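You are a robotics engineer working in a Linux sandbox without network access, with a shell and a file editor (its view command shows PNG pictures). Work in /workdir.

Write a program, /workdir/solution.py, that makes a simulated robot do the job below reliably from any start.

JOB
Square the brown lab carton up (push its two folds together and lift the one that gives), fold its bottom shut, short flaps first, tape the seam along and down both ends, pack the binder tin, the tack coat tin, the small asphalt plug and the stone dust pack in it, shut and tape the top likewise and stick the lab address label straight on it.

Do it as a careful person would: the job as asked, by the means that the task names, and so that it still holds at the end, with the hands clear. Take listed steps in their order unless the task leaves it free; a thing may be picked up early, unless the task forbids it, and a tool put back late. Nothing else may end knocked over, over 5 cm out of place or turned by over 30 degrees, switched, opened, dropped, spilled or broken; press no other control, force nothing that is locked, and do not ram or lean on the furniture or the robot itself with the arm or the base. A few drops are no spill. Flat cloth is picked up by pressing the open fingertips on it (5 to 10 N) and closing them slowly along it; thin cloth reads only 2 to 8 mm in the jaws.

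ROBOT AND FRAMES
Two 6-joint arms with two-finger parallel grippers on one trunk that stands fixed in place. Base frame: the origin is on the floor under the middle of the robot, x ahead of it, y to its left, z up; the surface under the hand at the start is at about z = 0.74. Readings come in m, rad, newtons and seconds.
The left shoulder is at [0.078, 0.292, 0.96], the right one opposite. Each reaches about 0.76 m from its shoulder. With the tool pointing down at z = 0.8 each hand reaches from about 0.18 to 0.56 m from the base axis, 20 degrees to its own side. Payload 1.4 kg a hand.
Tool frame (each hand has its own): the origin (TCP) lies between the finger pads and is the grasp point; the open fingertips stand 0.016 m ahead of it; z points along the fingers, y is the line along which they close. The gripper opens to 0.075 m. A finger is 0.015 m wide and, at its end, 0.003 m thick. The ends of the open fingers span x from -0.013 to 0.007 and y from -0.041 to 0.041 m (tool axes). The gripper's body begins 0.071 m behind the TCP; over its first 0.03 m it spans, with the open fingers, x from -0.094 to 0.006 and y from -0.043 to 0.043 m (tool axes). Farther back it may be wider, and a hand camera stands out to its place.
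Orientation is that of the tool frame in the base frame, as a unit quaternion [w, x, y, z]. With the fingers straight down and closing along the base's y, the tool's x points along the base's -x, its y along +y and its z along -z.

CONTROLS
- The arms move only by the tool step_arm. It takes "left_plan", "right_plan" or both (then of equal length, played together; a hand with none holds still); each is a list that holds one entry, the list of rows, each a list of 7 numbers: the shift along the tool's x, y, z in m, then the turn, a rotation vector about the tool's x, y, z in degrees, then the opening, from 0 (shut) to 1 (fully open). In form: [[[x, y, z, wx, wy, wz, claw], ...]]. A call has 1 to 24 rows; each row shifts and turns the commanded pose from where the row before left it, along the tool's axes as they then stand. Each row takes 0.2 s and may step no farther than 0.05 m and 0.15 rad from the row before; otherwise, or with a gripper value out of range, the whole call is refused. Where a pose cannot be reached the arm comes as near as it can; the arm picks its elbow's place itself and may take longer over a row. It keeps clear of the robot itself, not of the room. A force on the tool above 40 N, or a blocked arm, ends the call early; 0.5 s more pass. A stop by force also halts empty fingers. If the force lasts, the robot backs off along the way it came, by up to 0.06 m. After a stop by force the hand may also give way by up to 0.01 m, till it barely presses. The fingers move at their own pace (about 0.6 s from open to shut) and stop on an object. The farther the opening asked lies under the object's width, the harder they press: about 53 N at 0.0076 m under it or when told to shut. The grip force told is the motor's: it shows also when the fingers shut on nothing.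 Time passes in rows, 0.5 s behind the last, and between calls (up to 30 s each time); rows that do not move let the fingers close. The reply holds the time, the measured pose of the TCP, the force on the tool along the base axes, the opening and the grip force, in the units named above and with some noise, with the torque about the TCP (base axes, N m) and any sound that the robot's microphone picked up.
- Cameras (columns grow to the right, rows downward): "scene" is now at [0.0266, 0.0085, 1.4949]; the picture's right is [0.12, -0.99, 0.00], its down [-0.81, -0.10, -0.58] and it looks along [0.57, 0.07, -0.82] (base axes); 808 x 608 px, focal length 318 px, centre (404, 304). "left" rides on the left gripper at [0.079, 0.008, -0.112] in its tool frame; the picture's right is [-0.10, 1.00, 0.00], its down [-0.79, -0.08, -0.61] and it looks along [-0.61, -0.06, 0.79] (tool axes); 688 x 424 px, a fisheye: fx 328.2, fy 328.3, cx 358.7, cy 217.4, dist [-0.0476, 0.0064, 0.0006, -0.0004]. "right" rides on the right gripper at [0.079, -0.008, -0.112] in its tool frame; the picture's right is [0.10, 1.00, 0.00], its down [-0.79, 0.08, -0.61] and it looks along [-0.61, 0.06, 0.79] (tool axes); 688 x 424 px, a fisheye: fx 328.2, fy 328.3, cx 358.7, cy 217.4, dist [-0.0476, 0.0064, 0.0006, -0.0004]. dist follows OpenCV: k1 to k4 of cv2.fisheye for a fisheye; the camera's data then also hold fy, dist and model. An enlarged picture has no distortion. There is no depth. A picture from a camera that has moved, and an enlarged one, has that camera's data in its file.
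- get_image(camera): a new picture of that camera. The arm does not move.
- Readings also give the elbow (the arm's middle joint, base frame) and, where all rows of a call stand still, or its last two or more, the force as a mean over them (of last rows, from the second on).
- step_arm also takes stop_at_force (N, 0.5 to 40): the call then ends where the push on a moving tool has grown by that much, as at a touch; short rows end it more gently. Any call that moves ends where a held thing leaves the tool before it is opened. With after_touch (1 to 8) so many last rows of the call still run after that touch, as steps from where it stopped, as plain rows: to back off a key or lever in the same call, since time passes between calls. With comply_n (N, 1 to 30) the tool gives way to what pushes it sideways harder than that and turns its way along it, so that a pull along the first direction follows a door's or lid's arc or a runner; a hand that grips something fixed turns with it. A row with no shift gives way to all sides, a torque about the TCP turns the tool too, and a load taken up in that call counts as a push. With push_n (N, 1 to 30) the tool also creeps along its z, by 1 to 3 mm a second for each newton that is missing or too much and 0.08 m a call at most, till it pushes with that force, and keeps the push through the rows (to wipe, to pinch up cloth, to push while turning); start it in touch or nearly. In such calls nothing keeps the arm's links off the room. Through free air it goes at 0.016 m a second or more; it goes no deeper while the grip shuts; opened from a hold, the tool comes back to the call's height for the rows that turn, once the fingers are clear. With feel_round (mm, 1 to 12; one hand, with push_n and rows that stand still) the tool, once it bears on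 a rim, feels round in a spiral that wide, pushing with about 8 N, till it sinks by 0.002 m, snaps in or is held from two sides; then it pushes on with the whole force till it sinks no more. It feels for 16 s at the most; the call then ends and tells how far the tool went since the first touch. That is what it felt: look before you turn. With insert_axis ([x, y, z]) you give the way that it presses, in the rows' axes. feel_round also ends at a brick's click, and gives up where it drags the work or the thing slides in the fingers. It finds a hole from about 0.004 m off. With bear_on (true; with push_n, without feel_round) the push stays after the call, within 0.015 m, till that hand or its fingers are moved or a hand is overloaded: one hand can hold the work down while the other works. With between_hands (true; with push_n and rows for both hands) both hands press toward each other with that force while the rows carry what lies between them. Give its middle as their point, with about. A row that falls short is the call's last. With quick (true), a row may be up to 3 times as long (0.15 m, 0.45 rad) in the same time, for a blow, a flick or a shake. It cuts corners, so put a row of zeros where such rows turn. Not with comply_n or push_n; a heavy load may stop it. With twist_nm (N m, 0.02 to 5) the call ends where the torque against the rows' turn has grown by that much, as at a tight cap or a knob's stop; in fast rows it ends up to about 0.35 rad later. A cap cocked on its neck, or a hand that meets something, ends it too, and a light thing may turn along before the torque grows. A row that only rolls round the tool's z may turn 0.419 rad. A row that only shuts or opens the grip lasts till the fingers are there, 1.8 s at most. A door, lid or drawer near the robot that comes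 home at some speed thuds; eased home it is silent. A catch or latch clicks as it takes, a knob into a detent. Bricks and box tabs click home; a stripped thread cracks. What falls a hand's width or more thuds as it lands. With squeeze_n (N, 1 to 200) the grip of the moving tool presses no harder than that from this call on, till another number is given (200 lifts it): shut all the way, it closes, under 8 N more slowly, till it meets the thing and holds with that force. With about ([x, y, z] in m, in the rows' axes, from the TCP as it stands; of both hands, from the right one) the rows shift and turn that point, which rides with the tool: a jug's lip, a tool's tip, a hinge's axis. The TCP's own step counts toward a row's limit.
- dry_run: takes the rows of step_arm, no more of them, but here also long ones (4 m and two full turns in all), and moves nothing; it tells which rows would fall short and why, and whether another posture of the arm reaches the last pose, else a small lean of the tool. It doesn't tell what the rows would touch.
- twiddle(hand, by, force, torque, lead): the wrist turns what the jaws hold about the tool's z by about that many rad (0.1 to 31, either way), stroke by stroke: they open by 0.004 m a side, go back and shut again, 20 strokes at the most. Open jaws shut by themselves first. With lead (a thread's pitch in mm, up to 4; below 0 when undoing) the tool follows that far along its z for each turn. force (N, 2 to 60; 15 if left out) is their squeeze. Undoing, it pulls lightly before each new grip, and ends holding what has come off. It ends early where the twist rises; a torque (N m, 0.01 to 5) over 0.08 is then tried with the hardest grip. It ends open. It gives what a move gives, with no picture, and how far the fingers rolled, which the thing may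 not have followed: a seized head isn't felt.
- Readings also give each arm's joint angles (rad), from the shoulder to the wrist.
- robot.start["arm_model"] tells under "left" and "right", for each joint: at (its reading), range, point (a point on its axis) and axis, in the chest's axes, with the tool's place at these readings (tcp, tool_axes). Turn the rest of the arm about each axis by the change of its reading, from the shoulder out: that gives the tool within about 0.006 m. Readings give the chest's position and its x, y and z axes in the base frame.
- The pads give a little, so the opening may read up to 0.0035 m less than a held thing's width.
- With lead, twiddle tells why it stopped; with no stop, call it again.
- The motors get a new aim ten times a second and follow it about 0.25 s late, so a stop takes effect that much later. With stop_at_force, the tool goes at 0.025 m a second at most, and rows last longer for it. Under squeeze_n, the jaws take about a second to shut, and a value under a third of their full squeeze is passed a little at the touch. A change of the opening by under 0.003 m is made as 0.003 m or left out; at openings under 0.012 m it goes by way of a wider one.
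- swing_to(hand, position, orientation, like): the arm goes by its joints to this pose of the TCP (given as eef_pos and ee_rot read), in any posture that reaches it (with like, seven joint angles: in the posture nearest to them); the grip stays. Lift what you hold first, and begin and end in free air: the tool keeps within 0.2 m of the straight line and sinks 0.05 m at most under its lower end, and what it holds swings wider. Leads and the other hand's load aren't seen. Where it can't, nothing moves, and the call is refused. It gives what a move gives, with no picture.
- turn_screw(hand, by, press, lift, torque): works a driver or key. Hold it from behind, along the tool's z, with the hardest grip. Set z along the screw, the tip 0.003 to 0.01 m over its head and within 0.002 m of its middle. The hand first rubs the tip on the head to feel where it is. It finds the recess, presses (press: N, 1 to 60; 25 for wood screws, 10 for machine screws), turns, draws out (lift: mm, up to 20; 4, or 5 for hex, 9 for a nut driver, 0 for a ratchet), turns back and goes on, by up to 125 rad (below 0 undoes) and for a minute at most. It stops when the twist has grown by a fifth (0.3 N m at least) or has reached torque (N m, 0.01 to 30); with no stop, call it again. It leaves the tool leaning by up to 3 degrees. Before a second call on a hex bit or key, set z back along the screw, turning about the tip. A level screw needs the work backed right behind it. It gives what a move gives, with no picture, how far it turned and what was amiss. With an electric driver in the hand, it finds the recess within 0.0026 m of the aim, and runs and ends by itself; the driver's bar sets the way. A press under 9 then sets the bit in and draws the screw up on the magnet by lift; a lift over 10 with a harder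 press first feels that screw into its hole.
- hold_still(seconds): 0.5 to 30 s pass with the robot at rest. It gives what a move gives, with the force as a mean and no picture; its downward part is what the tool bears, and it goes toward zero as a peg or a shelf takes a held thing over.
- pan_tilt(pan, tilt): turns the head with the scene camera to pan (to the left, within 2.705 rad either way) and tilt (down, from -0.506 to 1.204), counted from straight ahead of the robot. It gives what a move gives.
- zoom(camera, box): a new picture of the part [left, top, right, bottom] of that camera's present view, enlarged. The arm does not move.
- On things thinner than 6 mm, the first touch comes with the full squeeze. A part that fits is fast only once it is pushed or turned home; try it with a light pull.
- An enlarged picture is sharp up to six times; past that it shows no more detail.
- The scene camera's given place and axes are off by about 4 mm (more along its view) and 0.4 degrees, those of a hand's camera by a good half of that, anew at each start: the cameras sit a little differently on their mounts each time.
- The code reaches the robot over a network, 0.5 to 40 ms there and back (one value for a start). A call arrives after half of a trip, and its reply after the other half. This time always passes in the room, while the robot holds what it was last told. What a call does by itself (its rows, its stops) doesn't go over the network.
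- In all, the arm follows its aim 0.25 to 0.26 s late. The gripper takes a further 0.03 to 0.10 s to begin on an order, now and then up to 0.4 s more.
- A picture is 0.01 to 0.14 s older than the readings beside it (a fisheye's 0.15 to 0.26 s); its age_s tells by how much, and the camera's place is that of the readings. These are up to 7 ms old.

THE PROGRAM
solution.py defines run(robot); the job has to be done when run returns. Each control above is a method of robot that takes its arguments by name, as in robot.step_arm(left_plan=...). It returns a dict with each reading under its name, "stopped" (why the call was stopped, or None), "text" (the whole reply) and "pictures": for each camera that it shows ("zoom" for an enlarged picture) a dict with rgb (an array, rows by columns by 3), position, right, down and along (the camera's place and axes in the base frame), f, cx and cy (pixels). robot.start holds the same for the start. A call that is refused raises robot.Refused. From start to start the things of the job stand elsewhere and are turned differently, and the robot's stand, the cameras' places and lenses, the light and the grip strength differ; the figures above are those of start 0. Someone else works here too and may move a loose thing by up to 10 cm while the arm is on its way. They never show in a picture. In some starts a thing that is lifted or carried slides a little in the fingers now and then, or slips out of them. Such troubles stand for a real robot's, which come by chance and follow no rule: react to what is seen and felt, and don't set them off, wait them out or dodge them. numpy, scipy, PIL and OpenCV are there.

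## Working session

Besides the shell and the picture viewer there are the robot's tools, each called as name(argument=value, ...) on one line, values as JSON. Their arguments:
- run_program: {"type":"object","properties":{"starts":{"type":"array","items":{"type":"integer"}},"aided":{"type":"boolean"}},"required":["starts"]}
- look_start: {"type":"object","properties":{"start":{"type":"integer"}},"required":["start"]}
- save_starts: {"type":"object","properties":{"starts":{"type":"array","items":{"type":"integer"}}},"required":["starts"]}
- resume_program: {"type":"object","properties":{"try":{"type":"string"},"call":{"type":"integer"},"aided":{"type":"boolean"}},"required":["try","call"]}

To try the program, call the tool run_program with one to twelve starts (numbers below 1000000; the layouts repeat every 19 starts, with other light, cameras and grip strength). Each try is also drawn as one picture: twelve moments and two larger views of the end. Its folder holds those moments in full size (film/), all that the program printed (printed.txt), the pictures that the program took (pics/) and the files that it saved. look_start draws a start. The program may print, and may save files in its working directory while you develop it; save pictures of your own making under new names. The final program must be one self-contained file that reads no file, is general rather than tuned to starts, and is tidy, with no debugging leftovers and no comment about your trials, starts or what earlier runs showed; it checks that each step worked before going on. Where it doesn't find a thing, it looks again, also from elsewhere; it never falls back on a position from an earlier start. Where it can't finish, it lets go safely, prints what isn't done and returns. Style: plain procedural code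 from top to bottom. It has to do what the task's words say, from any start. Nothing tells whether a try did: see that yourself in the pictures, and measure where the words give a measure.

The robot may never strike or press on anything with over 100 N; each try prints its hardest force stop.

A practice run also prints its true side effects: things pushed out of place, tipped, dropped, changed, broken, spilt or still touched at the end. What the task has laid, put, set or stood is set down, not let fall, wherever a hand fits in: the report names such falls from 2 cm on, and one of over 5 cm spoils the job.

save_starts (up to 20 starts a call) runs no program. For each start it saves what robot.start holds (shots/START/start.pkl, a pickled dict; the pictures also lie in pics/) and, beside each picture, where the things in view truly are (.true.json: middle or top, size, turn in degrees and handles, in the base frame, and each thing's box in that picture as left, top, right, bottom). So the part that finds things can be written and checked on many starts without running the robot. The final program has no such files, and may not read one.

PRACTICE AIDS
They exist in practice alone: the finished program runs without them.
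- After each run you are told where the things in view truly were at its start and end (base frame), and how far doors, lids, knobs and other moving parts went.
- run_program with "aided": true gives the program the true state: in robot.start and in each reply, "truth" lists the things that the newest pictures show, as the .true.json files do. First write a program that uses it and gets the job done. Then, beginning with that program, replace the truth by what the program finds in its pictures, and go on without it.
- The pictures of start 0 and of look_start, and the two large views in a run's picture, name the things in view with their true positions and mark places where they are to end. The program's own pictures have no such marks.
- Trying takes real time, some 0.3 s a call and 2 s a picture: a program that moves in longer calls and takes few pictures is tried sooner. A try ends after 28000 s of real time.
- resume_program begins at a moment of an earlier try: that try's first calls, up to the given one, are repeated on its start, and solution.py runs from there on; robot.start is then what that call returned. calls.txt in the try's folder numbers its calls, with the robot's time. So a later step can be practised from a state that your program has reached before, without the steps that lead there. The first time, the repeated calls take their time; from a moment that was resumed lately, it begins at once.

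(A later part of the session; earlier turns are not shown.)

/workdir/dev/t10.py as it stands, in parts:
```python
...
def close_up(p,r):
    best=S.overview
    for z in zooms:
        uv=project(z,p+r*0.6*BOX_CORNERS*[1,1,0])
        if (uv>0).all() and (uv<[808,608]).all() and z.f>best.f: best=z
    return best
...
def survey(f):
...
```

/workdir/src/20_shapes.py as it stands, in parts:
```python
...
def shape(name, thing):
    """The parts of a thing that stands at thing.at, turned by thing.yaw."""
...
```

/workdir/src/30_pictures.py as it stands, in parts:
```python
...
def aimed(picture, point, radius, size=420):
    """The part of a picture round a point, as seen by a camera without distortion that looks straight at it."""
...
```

```bash
cd /workdir; for f in 16 17 19 22 25; do echo "#### e$f"; cat dev/e$f.py; done
```

```text
#### e16
from lib import *
def run(robot):
    begin(robot); park(claw={'left':0,'right':0.7})
    snap(None); g,G,gy=gun_frame(); R=tool(gy)
    P=g+G@[-0.078,-0.018,0]; P[2]=0.772
    travel('right',P+0.1*Z,R); move('right',P+0.01*Z,step=0.015); settle('right',P); snap('a','right')
    grip('right',0,n=4); show('grip','right')
    shift('right',0.05*Z,step=0.01); call('hold_still',seconds=1); show('lift','right'); print(ST['r']['right_wrist_torque'],ST['r']['right_grasp_force']); snap(None); print(tr('red tape gun')); snap('b','right'); snap_at('b2',P+[0.08,0,0.05],0.2)
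    shift('right',-0.17*Y,step=0.02); move('right',P-0.17*Y+0.005*Z,step=0.01); grip('right',0.7,n=3); shift('right',0.12*Z); snap(None); print(tr('red tape gun'))
    c,u,v,yaw=carton_frame(); R0=tool(yaw+90)
    a=c-0.04*u; b=c+0.21*u
    travel2({'left':[tipto(a+0.1*Z,R0)],'right':[tipto(b+0.1*Z,R0)]},claw=0)
    move2({'left':[tipto(a+0.035*Z,R0)],'right':[tipto(b+0.035*Z,R0)]},step=0.015)
    move2({'left':[tipto(a+0.003*Z,R0)],'right':[tipto(b+0.003*Z,R0)]},step=0.005); show('press','left','right')
    d=0.10*u-0.03*v
    move2({'left':[tipto(a+d*1.05+0.003*Z,R0)],'right':[tipto(b+d*1.05+0.003*Z,R0)]},step=0.012); show('drag','left','right')
    move2({'left':[tipto(a+d+0.08*Z,R0)],'right':[tipto(b+d+0.08*Z,R0)]})
    snap('c'); c1,u,v,yaw=carton_frame(); print(c1-c,d,yaw)
    F=np.array([u,v,Z]); c=c1
    RL=rot(v,-40)@tool(yaw+90,0); RR=rot(v,30)@tool(yaw+90,0)
    A=c-0.125*u; B=c+0.295*u
    pl=lambda P: finger(P,RL,-1,0.006); pr=lambda P: finger(P,RR,1,0.006)
    print(gaps(*pl(A-0.012*u)),gaps(*pr(B+0.012*u)))
    travel2({'left':[pl(A-0.015*u+0.12*Z),pl(A-0.015*u+0.04*Z)],'right':[pr(B+0.02*u+0.12*Z),pr(B+0.02*u+0.04*Z)]})
    move2({'left':[pl(A-0.015*u+0.02*Z)],'right':[pr(B+0.02*u+0.02*Z)]},step=0.01)
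    l0=touch('left',-0.04*Z); shift('left',0.008*Z)
    r0=touch('right',-0.04*Z)
    print('touch',F@(ftip('left',-1,0.006)-A),F@(ftip('right',1,0.006)-B))
    settle('right',r0+0.007*Z); settle('left',l0+0.001*Z)
    for k in range(7):
        move2({'left':[(ST['cmd']['left'][0]+0.004*u+0.7*(l0[2]+0.001-pose('left')[0][2])*Z,None)],'right':[(ST['cmd']['right'][0]-0.006*u+0.7*(r0[2]+0.007-pose('right')[0][2])*Z,None)]})
        gap=(ftip('right',1,0.006)-ftip('left',-1,0.006))@u
        print((F@wrist_force('left')[0]).round(1),(F@wrist_force('right')[0]).round(1),F@(pose('left')[0]-l0),F@(pose('right')[0]-r0),round(gap,4))
    TL=ftip('left',-1,0.006); TR=ftip('right',1,0.006); ST['V'].update(TL=TL,TR=TR,RL=RL,RR=RR,F=F)
    for f,z in((4,0),(8,0.0),(10,0.015),(10,0.035),(14,0.035),(17,0.035),(20,0.035),(23,0.035)):
        d=unit(TR+z*Z-TL)
        move2({'left':[loaded('left',*pl(TL),f*d-1*Z)],'right':[loaded('right',*pr(TR+z*Z),-f*d+0.5*Z)]},step=0.006); snap(None)
        T=ST['truth']
        print(f,z,(F@wrist_force('left')[0]).round(1),(F@wrist_force('right')[0]).round(1),F@(ftip('left',-1,0.006)-TL),F@(ftip('right',1,0.006)-TR),T['brown lab carton left wall']['now'],T['brown lab carton back wall']['centre'],ST['r']['stopped'] or '')
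        if T['brown lab carton left wall']['now']>8 or ST['r']['stopped']: break
#### e17
from lib import *
def run(robot):
    begin(robot); V=ST['V']; F=V['F']; u,v,_=F; TL,TR=V['TL'],V['TR']
    def go(a,f):
        k=np.clip((a-30)/50,0,1); s=0.06*k*u
        RL=rot(v,-20*k)@V['RL']; RR=V['RR']
        A=TL+s+0.001*Z; C=TR+s+0.17*((cs(a)[0]-1)*u+(cs(a)[1]-0.035)*Z); d=unit(C-A)
        move2({'left':[loaded('left',*finger(A,RL,-1,0.006),f*d-1*Z)],'right':[loaded('right',*finger(C,RR,1,0.006),-f*d)]},step=0.01); snap(None)
        T=ST['truth']
        print(a,(F@wrist_force('left')[0]).round(1),(F@wrist_force('right')[0]).round(1),ST['r']['left_force'],ST['r']['right_force'],F@(ftip('left',-1,0.006)-A),F@(ftip('right',1,0.006)-C),T['brown lab carton left wall']['now'],T['brown lab carton back wall']['centre'],ST['r']['stopped'] or '')
    for a in(20,30,45,60,75,90,100,110): go(a,11 if a<50 else 9)
    snap_at('a',TL+0.15*u+0.08*Z,0.25)
    a0=110
    for f in(6,4,2,0): go(110,f)
    for a in(100,90,80): go(a,0)
    move2({'left':[(ST['cmd']['left'][0]-0.03*u+0.01*Z,None)],'right':[(ST['cmd']['right'][0]+0.03*u+0.04*Z,None)]}); snap(None); print(short())
    call('hold_still',seconds=10); snap('b'); print(short())
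#### e19
from lib import *
def run(robot):
    begin(robot)
    ang=lambda: (snap(None),ST['r']['time'],ST['truth']['brown lab carton left wall']['now'])[1:]
    print(ang()); move2({'left':[(ST['cmd']['left'][0]+[-0.01,0.02,0.0],None)],'right':[(ST['cmd']['right'][0]+[0,-0.12,0.0],None)]},step=0.04); print(ang())
    travel2({'left':[([0.3,0.4,0.98],tool(0))],'right':[([0.3,-0.4,0.98],tool(0))]},claw=1); print(ang())
    for k in(4,15): call('hold_still',seconds=k); print(ang())
    print(fresh(),box_pose(),short()); snap('a')
    c,u,a=box_pose(); u=unit(u*[1,1,0]); v=np.cross(Z,u); gam=42
    N={'left':u,'right':-u}
    def hp(h,c,phi,out,f=0):
        R=side_tool(N[h],-cs(phi)[0]*Z+cs(phi)[1]*v,gam); P=c-N[h]*(0.129+out)
        return loaded(h,*edge(P,R),f*N[h],at=P) if f else edge(P,R)
    c=c+0.05*Z
    travel2({h:[hp(h,c+0.07*Z,50,0.05),hp(h,c+0.02*Z,62,0.03)] for h in N})
    move2({h:[hp(h,c,62,0.01)] for h in N},step=0.01)
    for f,o in((0,0),(4,0),(8,0),(12,0)):
        move2({h:[hp(h,c,62,o,f)] for h in N},step=0.005); print(f,etip('left')-c,etip('right')-c,wrist_force('left')[0],wrist_force('right')[0])
    print(fresh(),box_pose(),short()); snap_at('b',c,0.3)
    c1=np.array([0.41,c[1],0.74+0.21])
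    move2({h:[hp(h,c+0.03*Z,62,0,12)] for h in N},step=0.01); print(fresh(),box_pose(),short())
    move2({h:[hp(h,c1,62,0,12)] for h in N},step=0.015); print(fresh(),box_pose(),short())
    move2({h:[hp(h,c1-0.045*Z*k/18,62-5*k,0,12) for k in range(1,19)] for h in N},step=0.015); print(fresh(),box_pose(),short()); snap_at('c',c1,0.3)
    c2=c1.copy(); c2[2]=0.74+0.1355
    move2({h:[hp(h,c2,-28,0,12)] for h in N},step=0.006); print(fresh(),box_pose(),short()); show('down','left','right')
    move2({h:[hp(h,c2,-28,0,6),hp(h,c2,-28,0,0),hp(h,c2,-20,0.03,0)] for h in N},step=0.01); print(fresh(),box_pose(),short())
    travel2({h:[hp(h,c2+0.05*Z,0,0.06)] for h in N}); print(fresh(),box_pose(),short()); snap_at('d',c2,0.3)
#### e22
from lib import *
def run(robot):
    begin(robot); fresh()
    c,u,a=box_pose(); u=unit(u*[1,1,0]); v=np.cross(Z,u); N={'left':u,'right':-u}; T=ST['truth']
    H={h:np.array(T['brown lab carton %s bottom flap'%h]['pivot']) for h in N}; print(H)
    def hp(h,th,off=0.0,f=0):
        r=np.interp(th,[90,150],[0.06,0.048])
        n=N[h]; e=cs(th)[0]*Z+cs(th)[1]*n; out=-cs(th)[0]*n+cs(th)[1]*Z
        gam=np.interp(th,[0,110,150],[40,60,78]); R=side_tool(n,-Z,gam)@rot(Z,180)
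        P=H[h]+r*e+(0.003+off)*out
        return loaded(h,*edge(P,R),-f*out,at=P)
    def rep(tag):
        snap(None); g=lambda n: T['brown lab carton '+n]['now']
        print(tag,ST['r']['time'],g('left bottom flap'),g('right bottom flap'),g('left wall'),box_pose()[0],wrist_force('left')[0].round(1),wrist_force('right')[0].round(1),ST['r']['stopped'] or '')
    def arc(a,b,f=0): move2({h:[hp(h,t,f=f) for t in np.linspace(a,b,int(abs(b-a)/10)+2)[1:]] for h in N},step=0.01)
    arc(65,120,4); rep(120)
    for a,b in((120,130),(130,140),(140,150),(150,160)): arc(a,b,6); rep(b)
    snap_at('a',c+0.05*Z,0.25)
    call('hold_still',seconds=5); rep('5'); arc(160,70); rep('back')
    arc(70,160,6); call('hold_still',seconds=20); rep('25'); arc(160,70); rep('back')
#### e25
from lib import *
def run(robot):
    begin(robot); travel('right',[0.3,-0.4,1.0],tool(0)); print(fresh(),box_pose())
    T=ST['truth']; h='left'
    def rep(tag):
        snap(None); g=lambda n: T['brown lab carton '+n]['now']; c,u,a=box_pose()
        print(tag,ST['r']['time'],'long',g('front bottom flap'),g('back bottom flap'),g('right wall'),c,round(np.degrees(np.arctan2(u[1],u[0])),1),wrist_force(h)[0].round(1),tip(h),ST['r']['stopped'] or '')
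    for name,sg in(('near',1),('far',-1)):
        c,u,a=box_pose(); u=unit(u*[1,1,0]); v=np.cross(Z,u); yaw=np.degrees(np.arctan2(u[1],u[0]))
        n=sg*v; H=c+0.051*Z-0.087*n; R=rot(v,-50)@tool(yaw+90,-6 if sg>0 else 35)
        def hp(th,f=0,up=0):
            e=cs(th)[0]*Z+cs(th)[1]*n
            P=H+0.085*e+up*Z+0.015*u; b=min(8,90-th); F=f*(-cs(b)[0]*Z+cs(b)[1]*n)
            Q=np.array([-0.02,0.005,0.003]) if sg>0 else np.array([0.01,0.012,-0.012])
            return loaded(h,P-R@Q,R,F,at=P)
        def arc(a,b,f): move2({h:[hp(t,f) for t in np.linspace(a,b,int(abs(b-a)/10)+2)[1:]]},step=0.01)
        p,_=hp(0,up=0.03); RW=rot(v,-50)@tool(yaw+90,10 if sg>0 else 35)
        travel2({h:[(p-0.17*u,RW),(p-0.08*u,RW),(p,R)]},claw=0); rep(name)
        move(h,*hp(0,up=0.0),step=0.008); rep('touch'); snap_at(name+'0',c+0.05*Z,0.25)
        move(h,*hp(0,7),step=0.008); rep(0)
        for a,b in((0,15),(15,30),(30,45),(45,60),(60,75),(75,90)):
            arc(a,b,9); rep(b)
            if b==60: snap_at(name+'1',c+0.05*Z,0.25)
        move(h,*hp(90,16)); call('hold_still',seconds=6); rep('held'); snap_at(name+'2',c+0.05*Z,0.25)
        move(h,*hp(90,0)); move2({h:[hp(t,0,0.01) for t in(80,70,60,50,40)]},step=0.015); shift(h,0.02*Z); move(h,ST['cmd'][h][0]-0.17*u,RW); rep('back')
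    c,u,a=box_pose(); u=unit(u*[1,1,0]); v=np.cross(Z,u)
    R=side_tool(u,-Z,60)@rot(Z,180); P=c+0.055*Z-0.05*u
    travel2({h:[tipto(P+0.07*Z-0.1*u,R),tipto(P+0.06*Z,R)]},claw=1); rep('over')
    for z,f in((0.035,0),(0.03,10),(0.015,14),(0,16),(0,22)):
        move(h,*loaded(h,*tipto(P+z*Z,R),-f*Z),step=0.008); rep((z,f))
    snap_at('hold',c+0.05*Z,0.25)
```

```bash
cd /workdir; for f in 29 36 34 35 38; do echo "#### e$f"; cat dev/e$f.py; done
```

```text
#### e29
from lib import *
def run(robot):
    begin(robot); T=ST['truth']; h='left'
    c,u,v,yaw=flat_frame(); R=side_tool(u,-Z,60)@rot(Z,180); P=c+0.055*Z-0.12*u
    move(h,*tipto(P+0.015*Z,R),step=0.01); move(h,*tipto(P+0.065*Z,R),step=0.01); travel(h,[0.3,0.3,1.0],tool(0))
    carry([0.41,-0.14],-90,phi=30); travel('right',[0.3,-0.45,1.0],tool(0))
    snap(None); g,G,gy=gun_frame(); R=tool(gy); P=g+G@[-0.07,-0.018,0]; P[2]=0.772
    travel('right',P+0.1*Z,R,claw=0.7); move('right',P+0.01*Z,step=0.015); settle('right',P); grip('right',0,n=4)
    move('right',P+0.04*Z,step=0.01); P=P-0.06*Y; move('right',P+0.04*Z,tool(60),turn=0.08); move('right',P+0.005*Z,step=0.008); grip('right',0.7,n=3); shift('right',0.08*Z); snap(None)
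    if os.getcwd()=='/tmp/mock': T['red tape gun']=dict(T['red tape gun'],yaw=60,centre=P-rot(Z,60)@[-0.07,-0.018,0.003])
    g,G,gy=gun_frame(); R=tool(gy-180); P=g+G@GRIP; P[2]=0.772
    travel('right',P+0.08*Z,R); move('right',P+0.01*Z,step=0.015); settle('right',P); grip('right',0,n=4)
    shift('right',0.15*Z,step=0.015)
    fresh(); c,u,v,yaw=flat_frame()
    if os.getcwd()=='/tmp/mock': c=np.array([0.41,-0.14,0.876])
    R=side_tool(u,-Z,55)@rot(Z,180); P=c+0.055*Z-0.06*u
    travel2({h:[tipto(P+0.08*Z-0.15*u,R),tipto(P+0.07*Z,R)]},claw=1)
    for z,f in((0.035,0),(0.03,10),(0.015,14),(0,16),(0,20)): move(h,*loaded(h,*tipto(P+z*Z,R),-f*Z),step=0.008)
    hold=(P,R); fresh()
    if os.getcwd()!='/tmp/mock': c,u,v,yaw=flat_frame()
    ST['V'].update(c=c,u=u); h='right'
    def rep(tag,pic=None):
        r=ST['r']
        if pic: snap_at(pic,c-0.03*u+0.05*Z,0.16)
        d=roller()-c; g=lambda n: T['brown lab carton '+n]['now']; p,R=pose(h); pc,Rc=ST['cmd'][h]
        print(ST['n'],tag,r['time'],'roller',np.array([d@u,d@v,d@Z]).round(3),'lam',round(np.degrees(np.arcsin(R[:,0]@u))),'dq',(ik(h,pc,Rc)-ik(h,p,R)).round(2)[3:],'er',round(np.linalg.norm(rv(R@Rc.T)),2),'box',(flat_frame()[0]-c).round(3),g('front bottom flap'),g('back bottom flap'),r['stopped'] or '',*[l for l in r['text'].split('\n') if 'heard' in l])
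        if r['stopped']: raise SystemExit
    P=lambda a,z: c+a*u+z*Z-0.004*v
    travel2({h:[gun_pose(P(0.28,0.06),u,0),gun_pose(P(0.165,-0.005),u,-5)]}); rep('near')
    move(h,*gun_pose(P(0.141,-0.005),u,-5,-4*u),step=0.006); rep('4N','a')
    move2({h:[gun_pose(P(0.141,0.03),u,-5,-4*u+0.5*Z),gun_pose(P(0.137,0.055),u,-5,-1.5*u+0.5*Z)]},step=0.004); rep('up')
    move2({h:[gun_pose(P(0.128,0.067),u,-5,-0.5*u),gun_pose(P(0.122,0.067),u,-5,-8*Z-1*u)]},step=0.005); rep('corner','b')
    move(h,*gun_pose(P(0.02,0.067),u,-5,-9*Z-1*u),step=0.006); rep('top','c')
    Q,R=hold; move('left',*tipto(Q+0.01*Z,R),step=0.01); move('left',*tipto(Q+0.05*Z-0.05*u,R),step=0.015); rep('left off','d')
    travel('left',[0.36,0.29,0.87],tool(0,0,90,-45)); rep('left away')
    move(h,*gun_pose(P(-0.05,0.067),u,25,-9*Z-1*u),step=0.006,turn=0.04); rep('top','e')
    move(h,*gun_pose(P(-0.11,0.067),u,50,-7*Z-1*u),step=0.006,turn=0.04); rep('top','f'); snap('f2','left')
    for a in(-0.125,-0.135,-0.143):
        move(h,*gun_pose(P(a,0.067),u,52,-5*Z-0.5*u),step=0.004); rep('edge'); 
    snap('g2','left')
    move(h,*gun_pose(P(-0.141,0.0),u,52,-0.5*Z),step=0.004); rep('down','h'); snap('h2','left')
    for lam in(45,38,31,24,17,10):
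        move(h,*gun_pose(P(-0.141,0.0),u,lam,-0.5*Z),step=0.005,turn=0.03); rep('tilt'); snap('t%d'%lam,'left')
        if 'snap' in ST['r']['text']: break
    move(h,*gun_pose(P(-0.18,0.02),u,15),step=0.006); rep('off','i'); snap('i2','left')
#### e36
from lib import *
def run(robot):
    begin(robot); T=ST['truth']; h='right'; V=ST['V']; c,u=V['c'],V['u']; v=np.cross(Z,u); LAM=85
    def rep(tag,pic=None):
        r=ST['r']
        if pic: snap_at(pic,c-0.13*u+0.03*Z,0.11)
        d=roller()-c; p,R=pose(h); pc,Rc=ST['cmd'][h]
        print(ST['n'],tag,r['time'],'roller',np.array([d@u,d@v,d@Z]).round(3),'lam',round(np.degrees(np.arctan2(R[:,0]@u,-R[2,0]))),'er',round(np.linalg.norm(rv(R@Rc.T)),2),'box',((flat_frame()[0]-c)@u).round(3),round(flat_frame()[3],1),r['right_force'],r['stopped'] or '',heard())
        if r['stopped']: raise SystemExit
    P=lambda a,z: c+a*u+z*Z-0.002*v
    move(h,*gun_pose(P(0.141,-0.005),u,-5,-4*u),step=0.006)
    move2({h:[gun_pose(P(0.141,0.035),u,-5,-4*u+0.5*Z),gun_pose(P(0.137,0.07),u,-5,-1.5*u+0.5*Z)]},step=0.004); rep('wall')
    move(h,*gun_pose(P(0.118,0.075),u,-5),step=0.005)
    move(h,*gun_pose(P(0.118,0.067),u,-5,-8*Z),step=0.005)
    move(h,*gun_pose(P(0.02,0.067),u,-5,-9*Z-1*u),step=0.006); rep('top')
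    R=side_tool(u,-Z,55)@rot(Z,180); Q=c+0.055*Z-0.06*u; move('left',*tipto(Q+0.01*Z,R),step=0.01); move('left',*tipto(Q+0.06*Z-0.05*u,R),step=0.015)
    HIGHP=fk('left',np.array([-0.55,-0.15,1.35,0.3,-0.2,1.5]))[:2]; travel('left',*HIGHP,claw=0)
    move(h,*gun_pose(P(-0.04,0.067),u,35,-8*Z-1*u),step=0.008,turn=0.05); rep('top')
    move(h,*gun_pose(P(-0.105,0.067),u,LAM,-6*Z),step=0.008,turn=0.05); rep('top'); z=(roller()-c)[2]
    move(h,*gun_pose(P(-0.15,z),u,LAM,-3.5*Z),step=0.004); rep('edge')
    move(h,*gun_pose(P(-0.155,z-0.018),u,LAM),step=0.004); rep('off')
    Q=c+0.055*Z-0.04*u+0.03*v; R=tool(np.degrees(np.arctan2(Q[1]-0.3,Q[0]-0.06)),25,95,-15)
    travel2({'left':[tipto(Q+0.2*Z,tool(-45,60,95,-20)),tipto(Q+0.03*Z,R)]})
    move('left',*tipto(Q,R),step=0.008); move('left',*loaded('left',*tipto(Q,R),-13*Z-3*u),step=0.008); snap(None); rep('left press')
    if os.getcwd()!='/tmp/mock': c=flat_frame()[0]
    move(h,*gun_pose(P(-0.15,z-0.04),u,LAM),step=0.004); rep('below')
    move(h,*gun_pose(P(-0.138,z-0.04),u,LAM,6*u-0.5*Z),step=0.004); rep('wall')
    move(h,*gun_pose(P(-0.138,z-0.068),u,LAM,6*u-0.5*Z),step=0.004); rep('down')
    move(h,*gun_pose(P(-0.165,z-0.075),u,LAM),step=0.006); rep('away')
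    move('left',*tipto(Q+0.03*Z,R),step=0.01); travel2({'left':[tipto(Q+0.2*Z,tool(-45,60,95,-20)),HIGHP]})
    move(h,*gun_pose(P(-0.175,0.01),u,35),step=0.012); rep('up'); move(h,*gun_pose(P(-0.17,0.11),u,22),step=0.012); rep('up')
    move(h,*gun_pose(P(0.26,0.11),u,0),step=0.03); rep('back'); travel('left',[0.3,0.4,1.0],tool(0))
    G=np.array([0.41,-0.54,0.772]); R=tool(-120)
    travel(h,G+0.15*Z,R); move(h,G+0.03*Z,step=0.015); settle(h,G+0.012*Z); move(h,ST['cmd'][h][0]-0.025*Z,step=0.005); grip(h,0.8,n=3); shift(h,0.1*Z)
    travel('right',[0.3,-0.4,1.0],tool(0)); fresh(); c,u,v,yaw=flat_frame()
    if MOCK: T['red tape gun']=dict(T['red tape gun'],yaw=60,centre=G-rot(Z,60)@GRIP)
    print(tr('red tape gun'),c,yaw)
    quarter(c,u,c,np.array([0.40,-0.10,0.826]),-100,0.92); snap('a')
    c,u,v,yaw=flat_frame()
    if MOCK: c=np.array([0.4,-0.1,0.829]); u=np.array([*cs(-100),0]); v=np.cross(Z,u)
    quarter(c,u,c+0.03*Z-0.015*v,np.array([0.405,-0.10,0.806]),-100,0.895); park(); snap('b')
#### e34
from lib import *
def run(robot):
    begin(robot); T=ST['truth']; park(claw=1); snap(None); h='left'
    t=T['lab address label']; c=np.array(t['centre']); e=np.array([*cs(t['yaw']),0]); f=np.cross(Z,e); E=c-0.057*f
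    travel('right',*look_pose('right',E,[0.15,-1,0.25],0.36)); zoom_at('a','right',E)
    dip=45; z=cs(dip)[0]*f-cs(dip)[1]*Z; y=-(cs(dip)[1]*f+cs(dip)[0]*Z); R=np.column_stack([np.cross(y,z),y,z])
    up=lambda P,w: finger(P,R,-1,w)
    def rep(tag,pic=None):
        r=ST['r']
        if pic: zoom_at(pic,'right',E+0.02*f+0.01*Z,55)
        else: snap(None,'right')
        print(tag,r['time'],ftip(h,-1).round(3),r['left_grip_width'],r['left_force'],tr('lab address label'),T['lab address label']['foot_top_z'],T['label feeder']['centre'],heard())
    G=E+0.02*f+0.003*Z
    travel2({h:[up(G+0.1*Z-0.03*f,0.05),up(G+0.02*Z-0.02*f,0.05)]},claw=0.05/0.075); move(h,*up(G,0.05),step=0.005); settle(h,up(G,0.05)[0]); rep('at','b'); snap('b2','left')
    for w in(0.03,0.015): move(h,*up(G,w),claw=w/0.075); grip(h,w/0.075,n=2); rep(w,'c%d'%(w*1000))
    move(h,*up(G,0.0),claw=0); grip(h,0,n=3); rep('shut','d')
    for k in(1,2,3):
        shift(h,-0.02*f+0.007*Z,step=0.004); rep('pull','e%d'%k)
    shift(h,0.06*Z,step=0.01); rep('up'); zoom_at('f','right',tip(h)+0.02*f,90); snap('f2','left')
#### e35
from lib import *
def run(robot):
    begin(robot); T=ST['truth']; h='left'; travel('right',[0.3,-0.4,1.0],tool(0))
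    C=np.array([0.44,0.0,0.754]); f=np.array([*cs(-65),0]); e=np.cross(f,Z)
    def Rd(dip):
        z=cs(dip)[0]*f-cs(dip)[1]*Z; y=-(cs(dip)[1]*f+cs(dip)[0]*Z); return np.column_stack([np.cross(y,z),y,z])
    def rep(tag,pic=None):
        r=ST['r']
        if pic: zoom_at(pic,'right',C+0.02*Z,80)
        else: snap(None,'right')
        t=T['lab address label']; d=tip(h)-C; l=np.array(t['centre'])-C
        print(tag,r['time'],np.array([d@f,d@e,d[2]]).round(3),r['left_force'],np.array([l@f,l@e,l[2]]).round(3),t['yaw'],t['tilt'],t['foot_top_z'],heard())
    travel('right',*look_pose('right',C,[-0.5,-1,0.35],0.3))
    shift(h,0.05*Z); far=C+0.057*f
    at=lambda a,dip,r=0.094,up=0: tipto(far+r*(-cs(a)[0]*f+cs(a)[1]*Z)+up*Z,Rd(dip))
    travel(h,*at(56,45,up=0.08)); move(h,*at(56,45,up=0.015),step=0.015); rep('over','a')
    move(h,*at(56,45,up=-0.002),step=0.005); rep('touch','b')
    for a,dip in((40,40),(25,35),(12,32),(4,30)):
        move(h,*at(a,dip),step=0.006); rep(a,'c%d'%a)
    grip(h,0.2,n=3); rep('open','d')
    for k in(1,2):
        shift(h,-0.015*f+0.003*Z,step=0.004); rep('back','e%d'%k)
    shift(h,0.06*Z-0.02*f,step=0.01); rep('up','f'); snap_at('g',C,0.1)
#### e38
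from lib import *
def run(robot):
    begin(robot); PARK={h:(np.array([0.2,0.52*SIDE[h],1.05]),tool(55*SIDE[h],10)) for h in SIDE}
    travel2({h:[PARK[h]] for h in SIDE},claw=1); call('pan_tilt',pan=0.0,tilt=1.05); snap('s0')
    for k,b in enumerate(([100,120,420,430],[390,120,710,430],[250,200,560,430])): snap('z%d'%k,'scene',b)
    c,u,v,yaw=carton_frame(); C=c+0.085*u; rng=np.random.default_rng(1); HP=hand_points(0.075)
    def ok(h,p,R):
        P=p+HP@R.T
        return P[:,2].min()>0.85 and (P[:,0].max()<c[0]+0.2 or P[:,2].min()>1.03) and body_gap(h,p,R,0.075)>0.01 and margin(h,p,R)>0.08
    for h in SIDE:
        n=0; along=np.array([-0.61,-0.06*SIDE[h],0.79]); cam=np.array([0.079,0.008*SIDE[h],-0.112])
        while n<26:
            q=rng.uniform(LOW,HIGH); q[0]=rng.uniform(-1.3,0.5)*SIDE[h]; p,R,_=fk(h,q)
            if q[2]<0.4 or p[2]>1.15 or p[2]<0.85: continue
            d=C-(p+R@cam)
            if not(0.22<np.linalg.norm(d)<0.5) or unit(d)@(R@unit(along+[0.1,0,-0.1]))<0.9 or unit(d)[2]>-0.5 or not ok(h,p,R): continue
            if np.abs(ik(h,p,R)-q).max()>0.01 or not all(ok(h,*w) for w in jpath(h,ST['cmd'][h],(p,R))): continue
            travel(h,p,R); call('hold_still',seconds=0.5); snap('%s%02d'%(h,n),h); n+=1
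        travel(h,*PARK[h])
```

```bash
cd /workdir; python3 -c "
import cv2,scipy,numpy;print(cv2.__version__,scipy.__version__,numpy.__version__,hasattr(cv2,'SIFT_create'))"; cat runs/046*/printed.txt | cut -c1-150; cat dev/layouts.py | head -40; cat dev/t11.py; python3 dev/layouts.py >/dev/null; ls runs | tail -8
```

```text
4.12.0 1.16.1 2.3.5 True
{'left': array([0.36 , 0.13 , 0.923]), 'right': array([ 0.381, -0.123,  0.923])}
120 255.8 127.8 131.3 87.7 [0.3695 0.0035 0.876 ] [ 0.6  2.6 -1.9] [ 0.  -2.6 -2.2] 
130 257.1 146.8 149.9 87.7 [0.3695 0.0035 0.876 ] [ 0.3  3.2 -1.1] [-0.  -3.4 -1.7] 
140 258.2 157.2 162.9 87.7 [0.3695 0.0035 0.876 ] [ 0.3  3.7 -0. ] [-0.1 -3.6 -0.3] 
150 259.2 169.1 172.0 87.7 [0.3695 0.0035 0.876 ] [0.2 3.8 0.8] [ 0.2 -4.1  0.3] 
160 260.2 169.3 172.0 87.7 [0.3705 0.0035 0.876 ] [ 0.3  4.2 -0.2] [ 0.6 -4.7 -0.8] 
5 266.1 169.3 172.0 87.7 [0.3705 0.0035 0.876 ] [ 0.3  4.2 -0. ] [ 0.7 -4.8 -0.8] 
back 269.6 102.6 104.6 87.7 [0.3715 0.0035 0.876 ] [0.  1.5 2.6] [-0.5 -1.   1.9] 
25 293.7 168.5 172.0 87.8 [0.3725 0.0035 0.876 ] [ 0.9  5.  -0.7] [ 1.  -4.7 -1.1] 
back 297.1 102.9 105.6 87.8 [0.374  0.0035 0.876 ] [0.1 1.2 2.4] [-0.5 -1.3  2.3] 
import json,glob,numpy as np,cv2
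def truth(s):
    T={}
    for f in glob.glob(f'/workdir/shots/{s}/pics/*.true.json'):
        d=json.load(open(f))
        for t in (d if isinstance(d,list) else d.get('things',d)): T[t['name']]=t
    return T
if __name__=='__main__':
    S=300; ims=[]
    for s in range(19):
        T=truth(s); im=np.full((270,400,3),255,np.uint8)
        px=lambda p:(int(200-p[1]*S),int(265-p[0]*S))
        def box(c,yaw,a,b,col):
            u=np.array([np.cos(np.radians(yaw)),np.sin(np.radians(yaw))]); v=np.array([-u[1],u[0]])
            cv2.polylines(im,[np.array([px(np.array(c[:2])+i*u+j*v) for i,j in((a[0],b[0]),(a[1],b[0]),(a[1],b[1]),(a[0],b[1]))])],True,col,1)
        for x in(0.2,0.4,0.6): cv2.line(im,px((x,0.66)),px((x,-0.66)),(225,225,225))
        cv2.line(im,px((0,0)),px((0.85,0)),(225,225,225))
        t=dict(T['brown lab carton inside']); a=np.radians(t['yaw']); t['centre']=np.array(t['top'][:2])+0.0445*np.array([-np.sin(a),np.cos(a)]); box(t['centre'],t['yaw'],(-0.125,0.295),(-0.135,0.135),(30,90,160)); box(t['centre'],t['yaw'],(-0.125,0.125),(-0.05,0.05),(30,90,160))
        t=T['label feeder']; box(t['centre'],t['yaw'],(-0.06,0.06),(-0.059,0.059),(0,0,0))
        t=T['lab address label']; box(t['centre'],t['yaw'],(-0.038,0.038),(-0.057,0.057),(150,150,150))
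        t=T.get('red tape gun',dict(centre=np.zeros(3),yaw=0)); box(t['centre'],t['yaw'],(-0.153,-0.03),(-0.029,-0.007),(0,0,255)); a=np.radians(t['yaw']); G=np.array([[np.cos(a),-np.sin(a)],[np.sin(a),np.cos(a)]])
        cv2.circle(im,px(t['centre'][:2]+G@[0.036,0.009]),int(0.054*S),(0,120,255)); cv2.circle(im,px(t['centre'][:2]+G@[0.142,-0.05]),int(0.012*S),(0,0,0))
        for n,col in(('binder tin',(0,0,255)),('tack coat tin',(255,0,0)),('small asphalt plug',(0,0,0))): cv2.circle(im,px(T.get(n,dict(centre=[0,0]))['centre']),int(0.027*S),col,-1)
        t=T.get('stone dust pack',dict(centre=np.zeros(3),yaw=0)); box(t['centre'],t['yaw'],(-0.0375,0.0375),(-0.025,0.025),(0,160,0))
        for y in(0.3,-0.3): cv2.circle(im,px((0.06,y)),4,(0,0,0),-1)
        cv2.putText(im,str(s),(5,20),0,0.6,(0,0,0),1); cv2.rectangle(im,(0,0),(399,269),(0,0,0))
        ims.append(im)
    ims.append(ims[0]*0+255)
    cv2.imwrite('/tmp/lay.png',np.vstack([np.hstack(ims[i:i+4]) for i in range(0,20,4)]))
exec(open('/workdir/dev/t10.py').read().split("if __name__")[0])
from PIL import Image
s=15; survey(f'/workdir/runs/071_start{s}/s0.pkl'); marks=landmarks(); pts=np.array([m.point for m in marks]); ims=[]
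for f in sorted(glob.glob(f'/workdir/runs/071_start{s}/right*[0-9].pkl'))[:12]:
    pic=pic_of(f,'right')[0]; found,px=sightings(pic,marks,pts,45); im=pic.rgb.copy()
    for p in project(pic,pts): cv2.circle(im,tuple(p.astype(int).tolist()),2,(0,0,255),-1)
    for k,p in zip(found,px): cv2.line(im,tuple(project(pic,pts[k]).astype(int).tolist()),tuple(p.astype(int).tolist()),(255,0,0),1)
    ims.append(im)
Image.fromarray(np.vstack([np.hstack(ims[i:i+3]) for i in(0,3,6)])).save('/tmp/s.png')
069_start9
070_start13
070_start17
070_start4
070_start8
071_start15
071_start2
071_start9
```

View /tmp/lay.png

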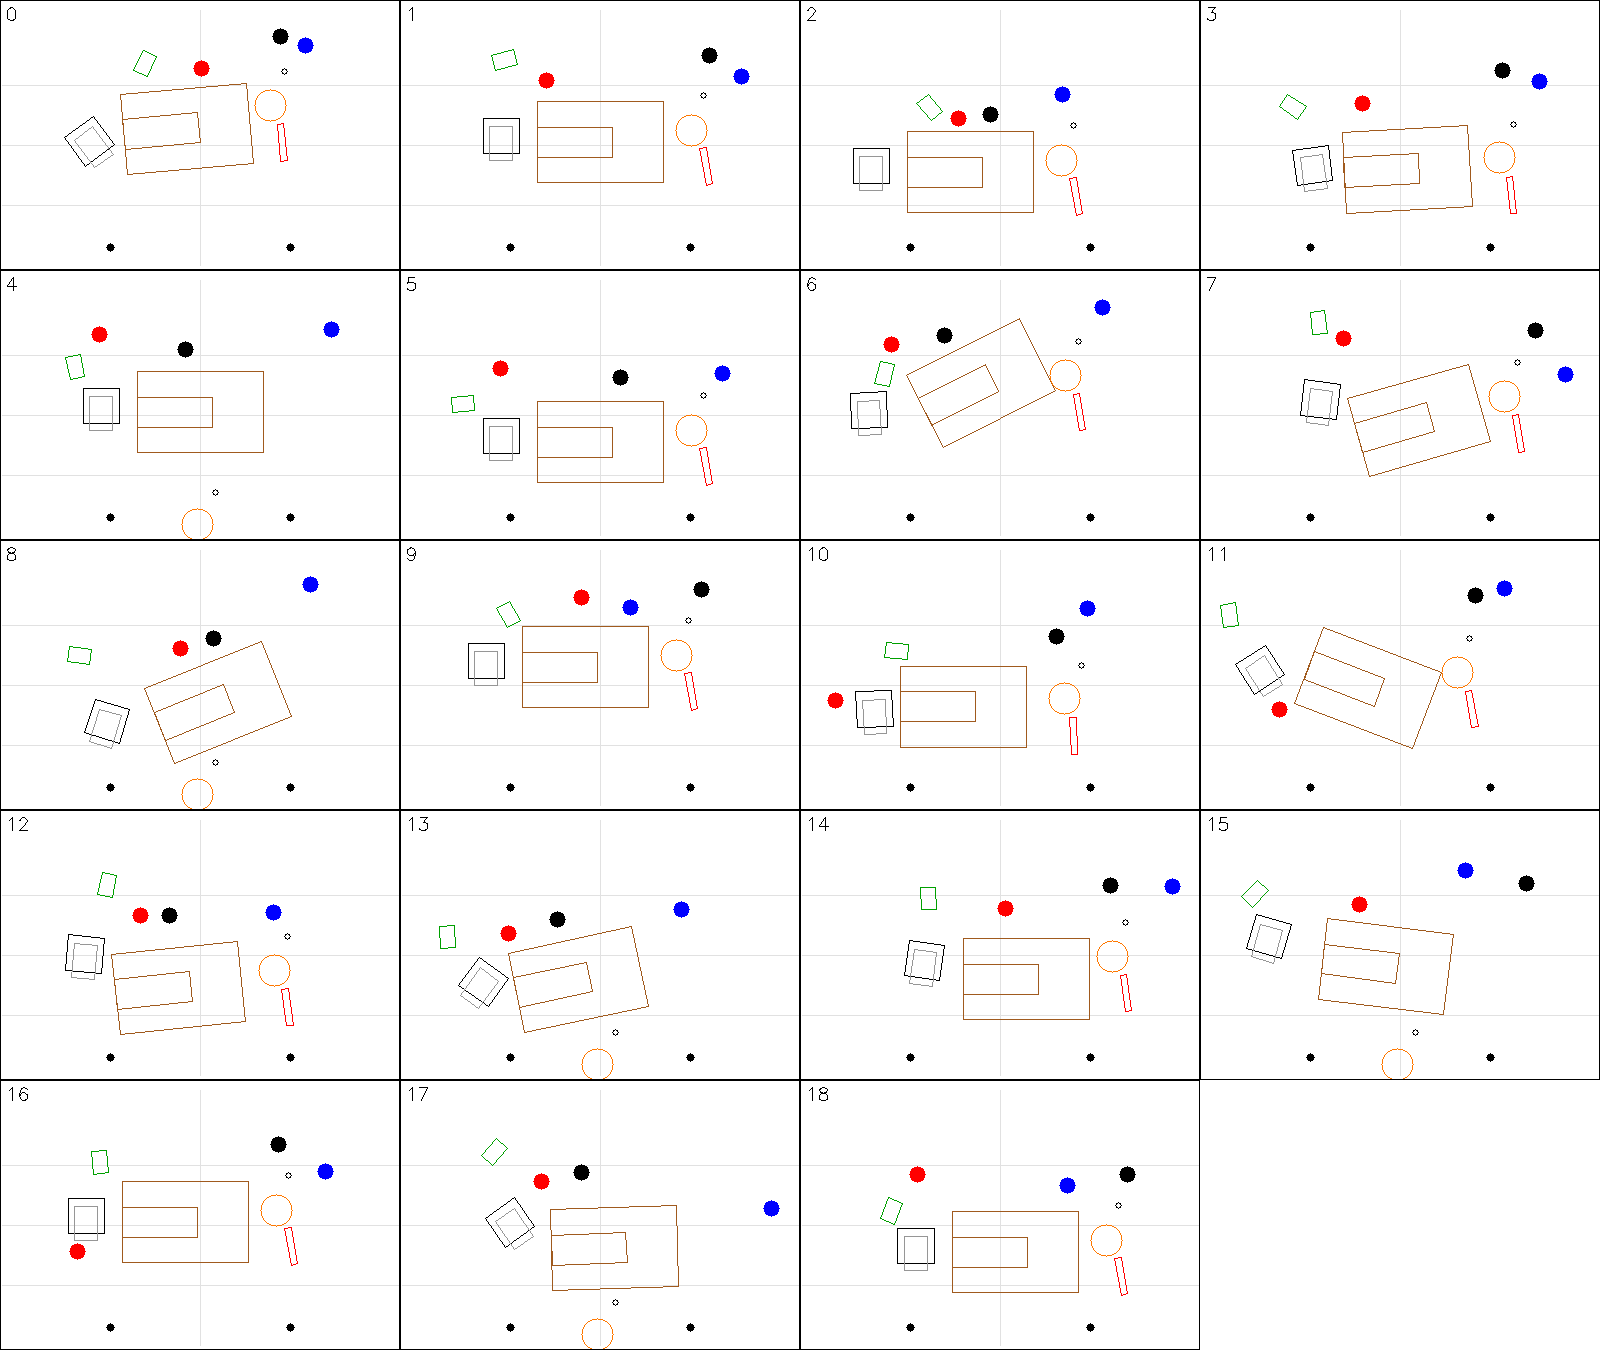

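```bash
cd /workdir; cat > /tmp/v.py <<'E'
exec(open('/workdir/dev/t10.py').read().split("if __name__")[0])
from PIL import Image
ims=[]
for s in(9,15):
    survey(f'/workdir/runs/071_start{s}/s0.pkl'); sh=shape('poster',S.things['poster'])[0]
    pic=close_up(sh.centre,0.2); ims.append(aimed(pic,sh.centre,0.27,600).rgb)
Image.fromarray(np.hstack(ims)).save('/tmp/s.png')
E
python3 /tmp/v.py
```

```text
/workdir/runs/071_start9/s0.pkl [ 0.268  0.968 -0.642  0.758] namespace(at=array([0.7355, 0.0496]), yaw=np.float64(-1.1400000000000001), lean=np.float64(27.75))
  gun MISSING namespace(at=array([ 0.4618, -0.2677]), yaw=np.float64(8.0))  carton [-3.8  1.8] -0.8  label [0.4 2.9] -0.5  binder [-3.7 -0.7]   coat [-5.  -0.1]   asphalt [-10.6   1.7]   dust [-0.4  1.1] -0.8  0.9s
/workdir/runs/071_start15/s0.pkl [ 0.172  0.872 -0.657  0.743] namespace(at=array([0.6452, 0.0973]), yaw=np.float64(-1.9500000000000004), lean=np.float64(28.770000000000003))
  gun [-1.9 -4.7] -0.7  carton [-6.1 -4.6] 0.4  label [-7.  -4.6] 0.7  binder [-5.7 -4.7]   coat [-4.2 -6. ]   asphalt [-5.2 -5.1]   stone dust pack MISSING None  0.9s
```

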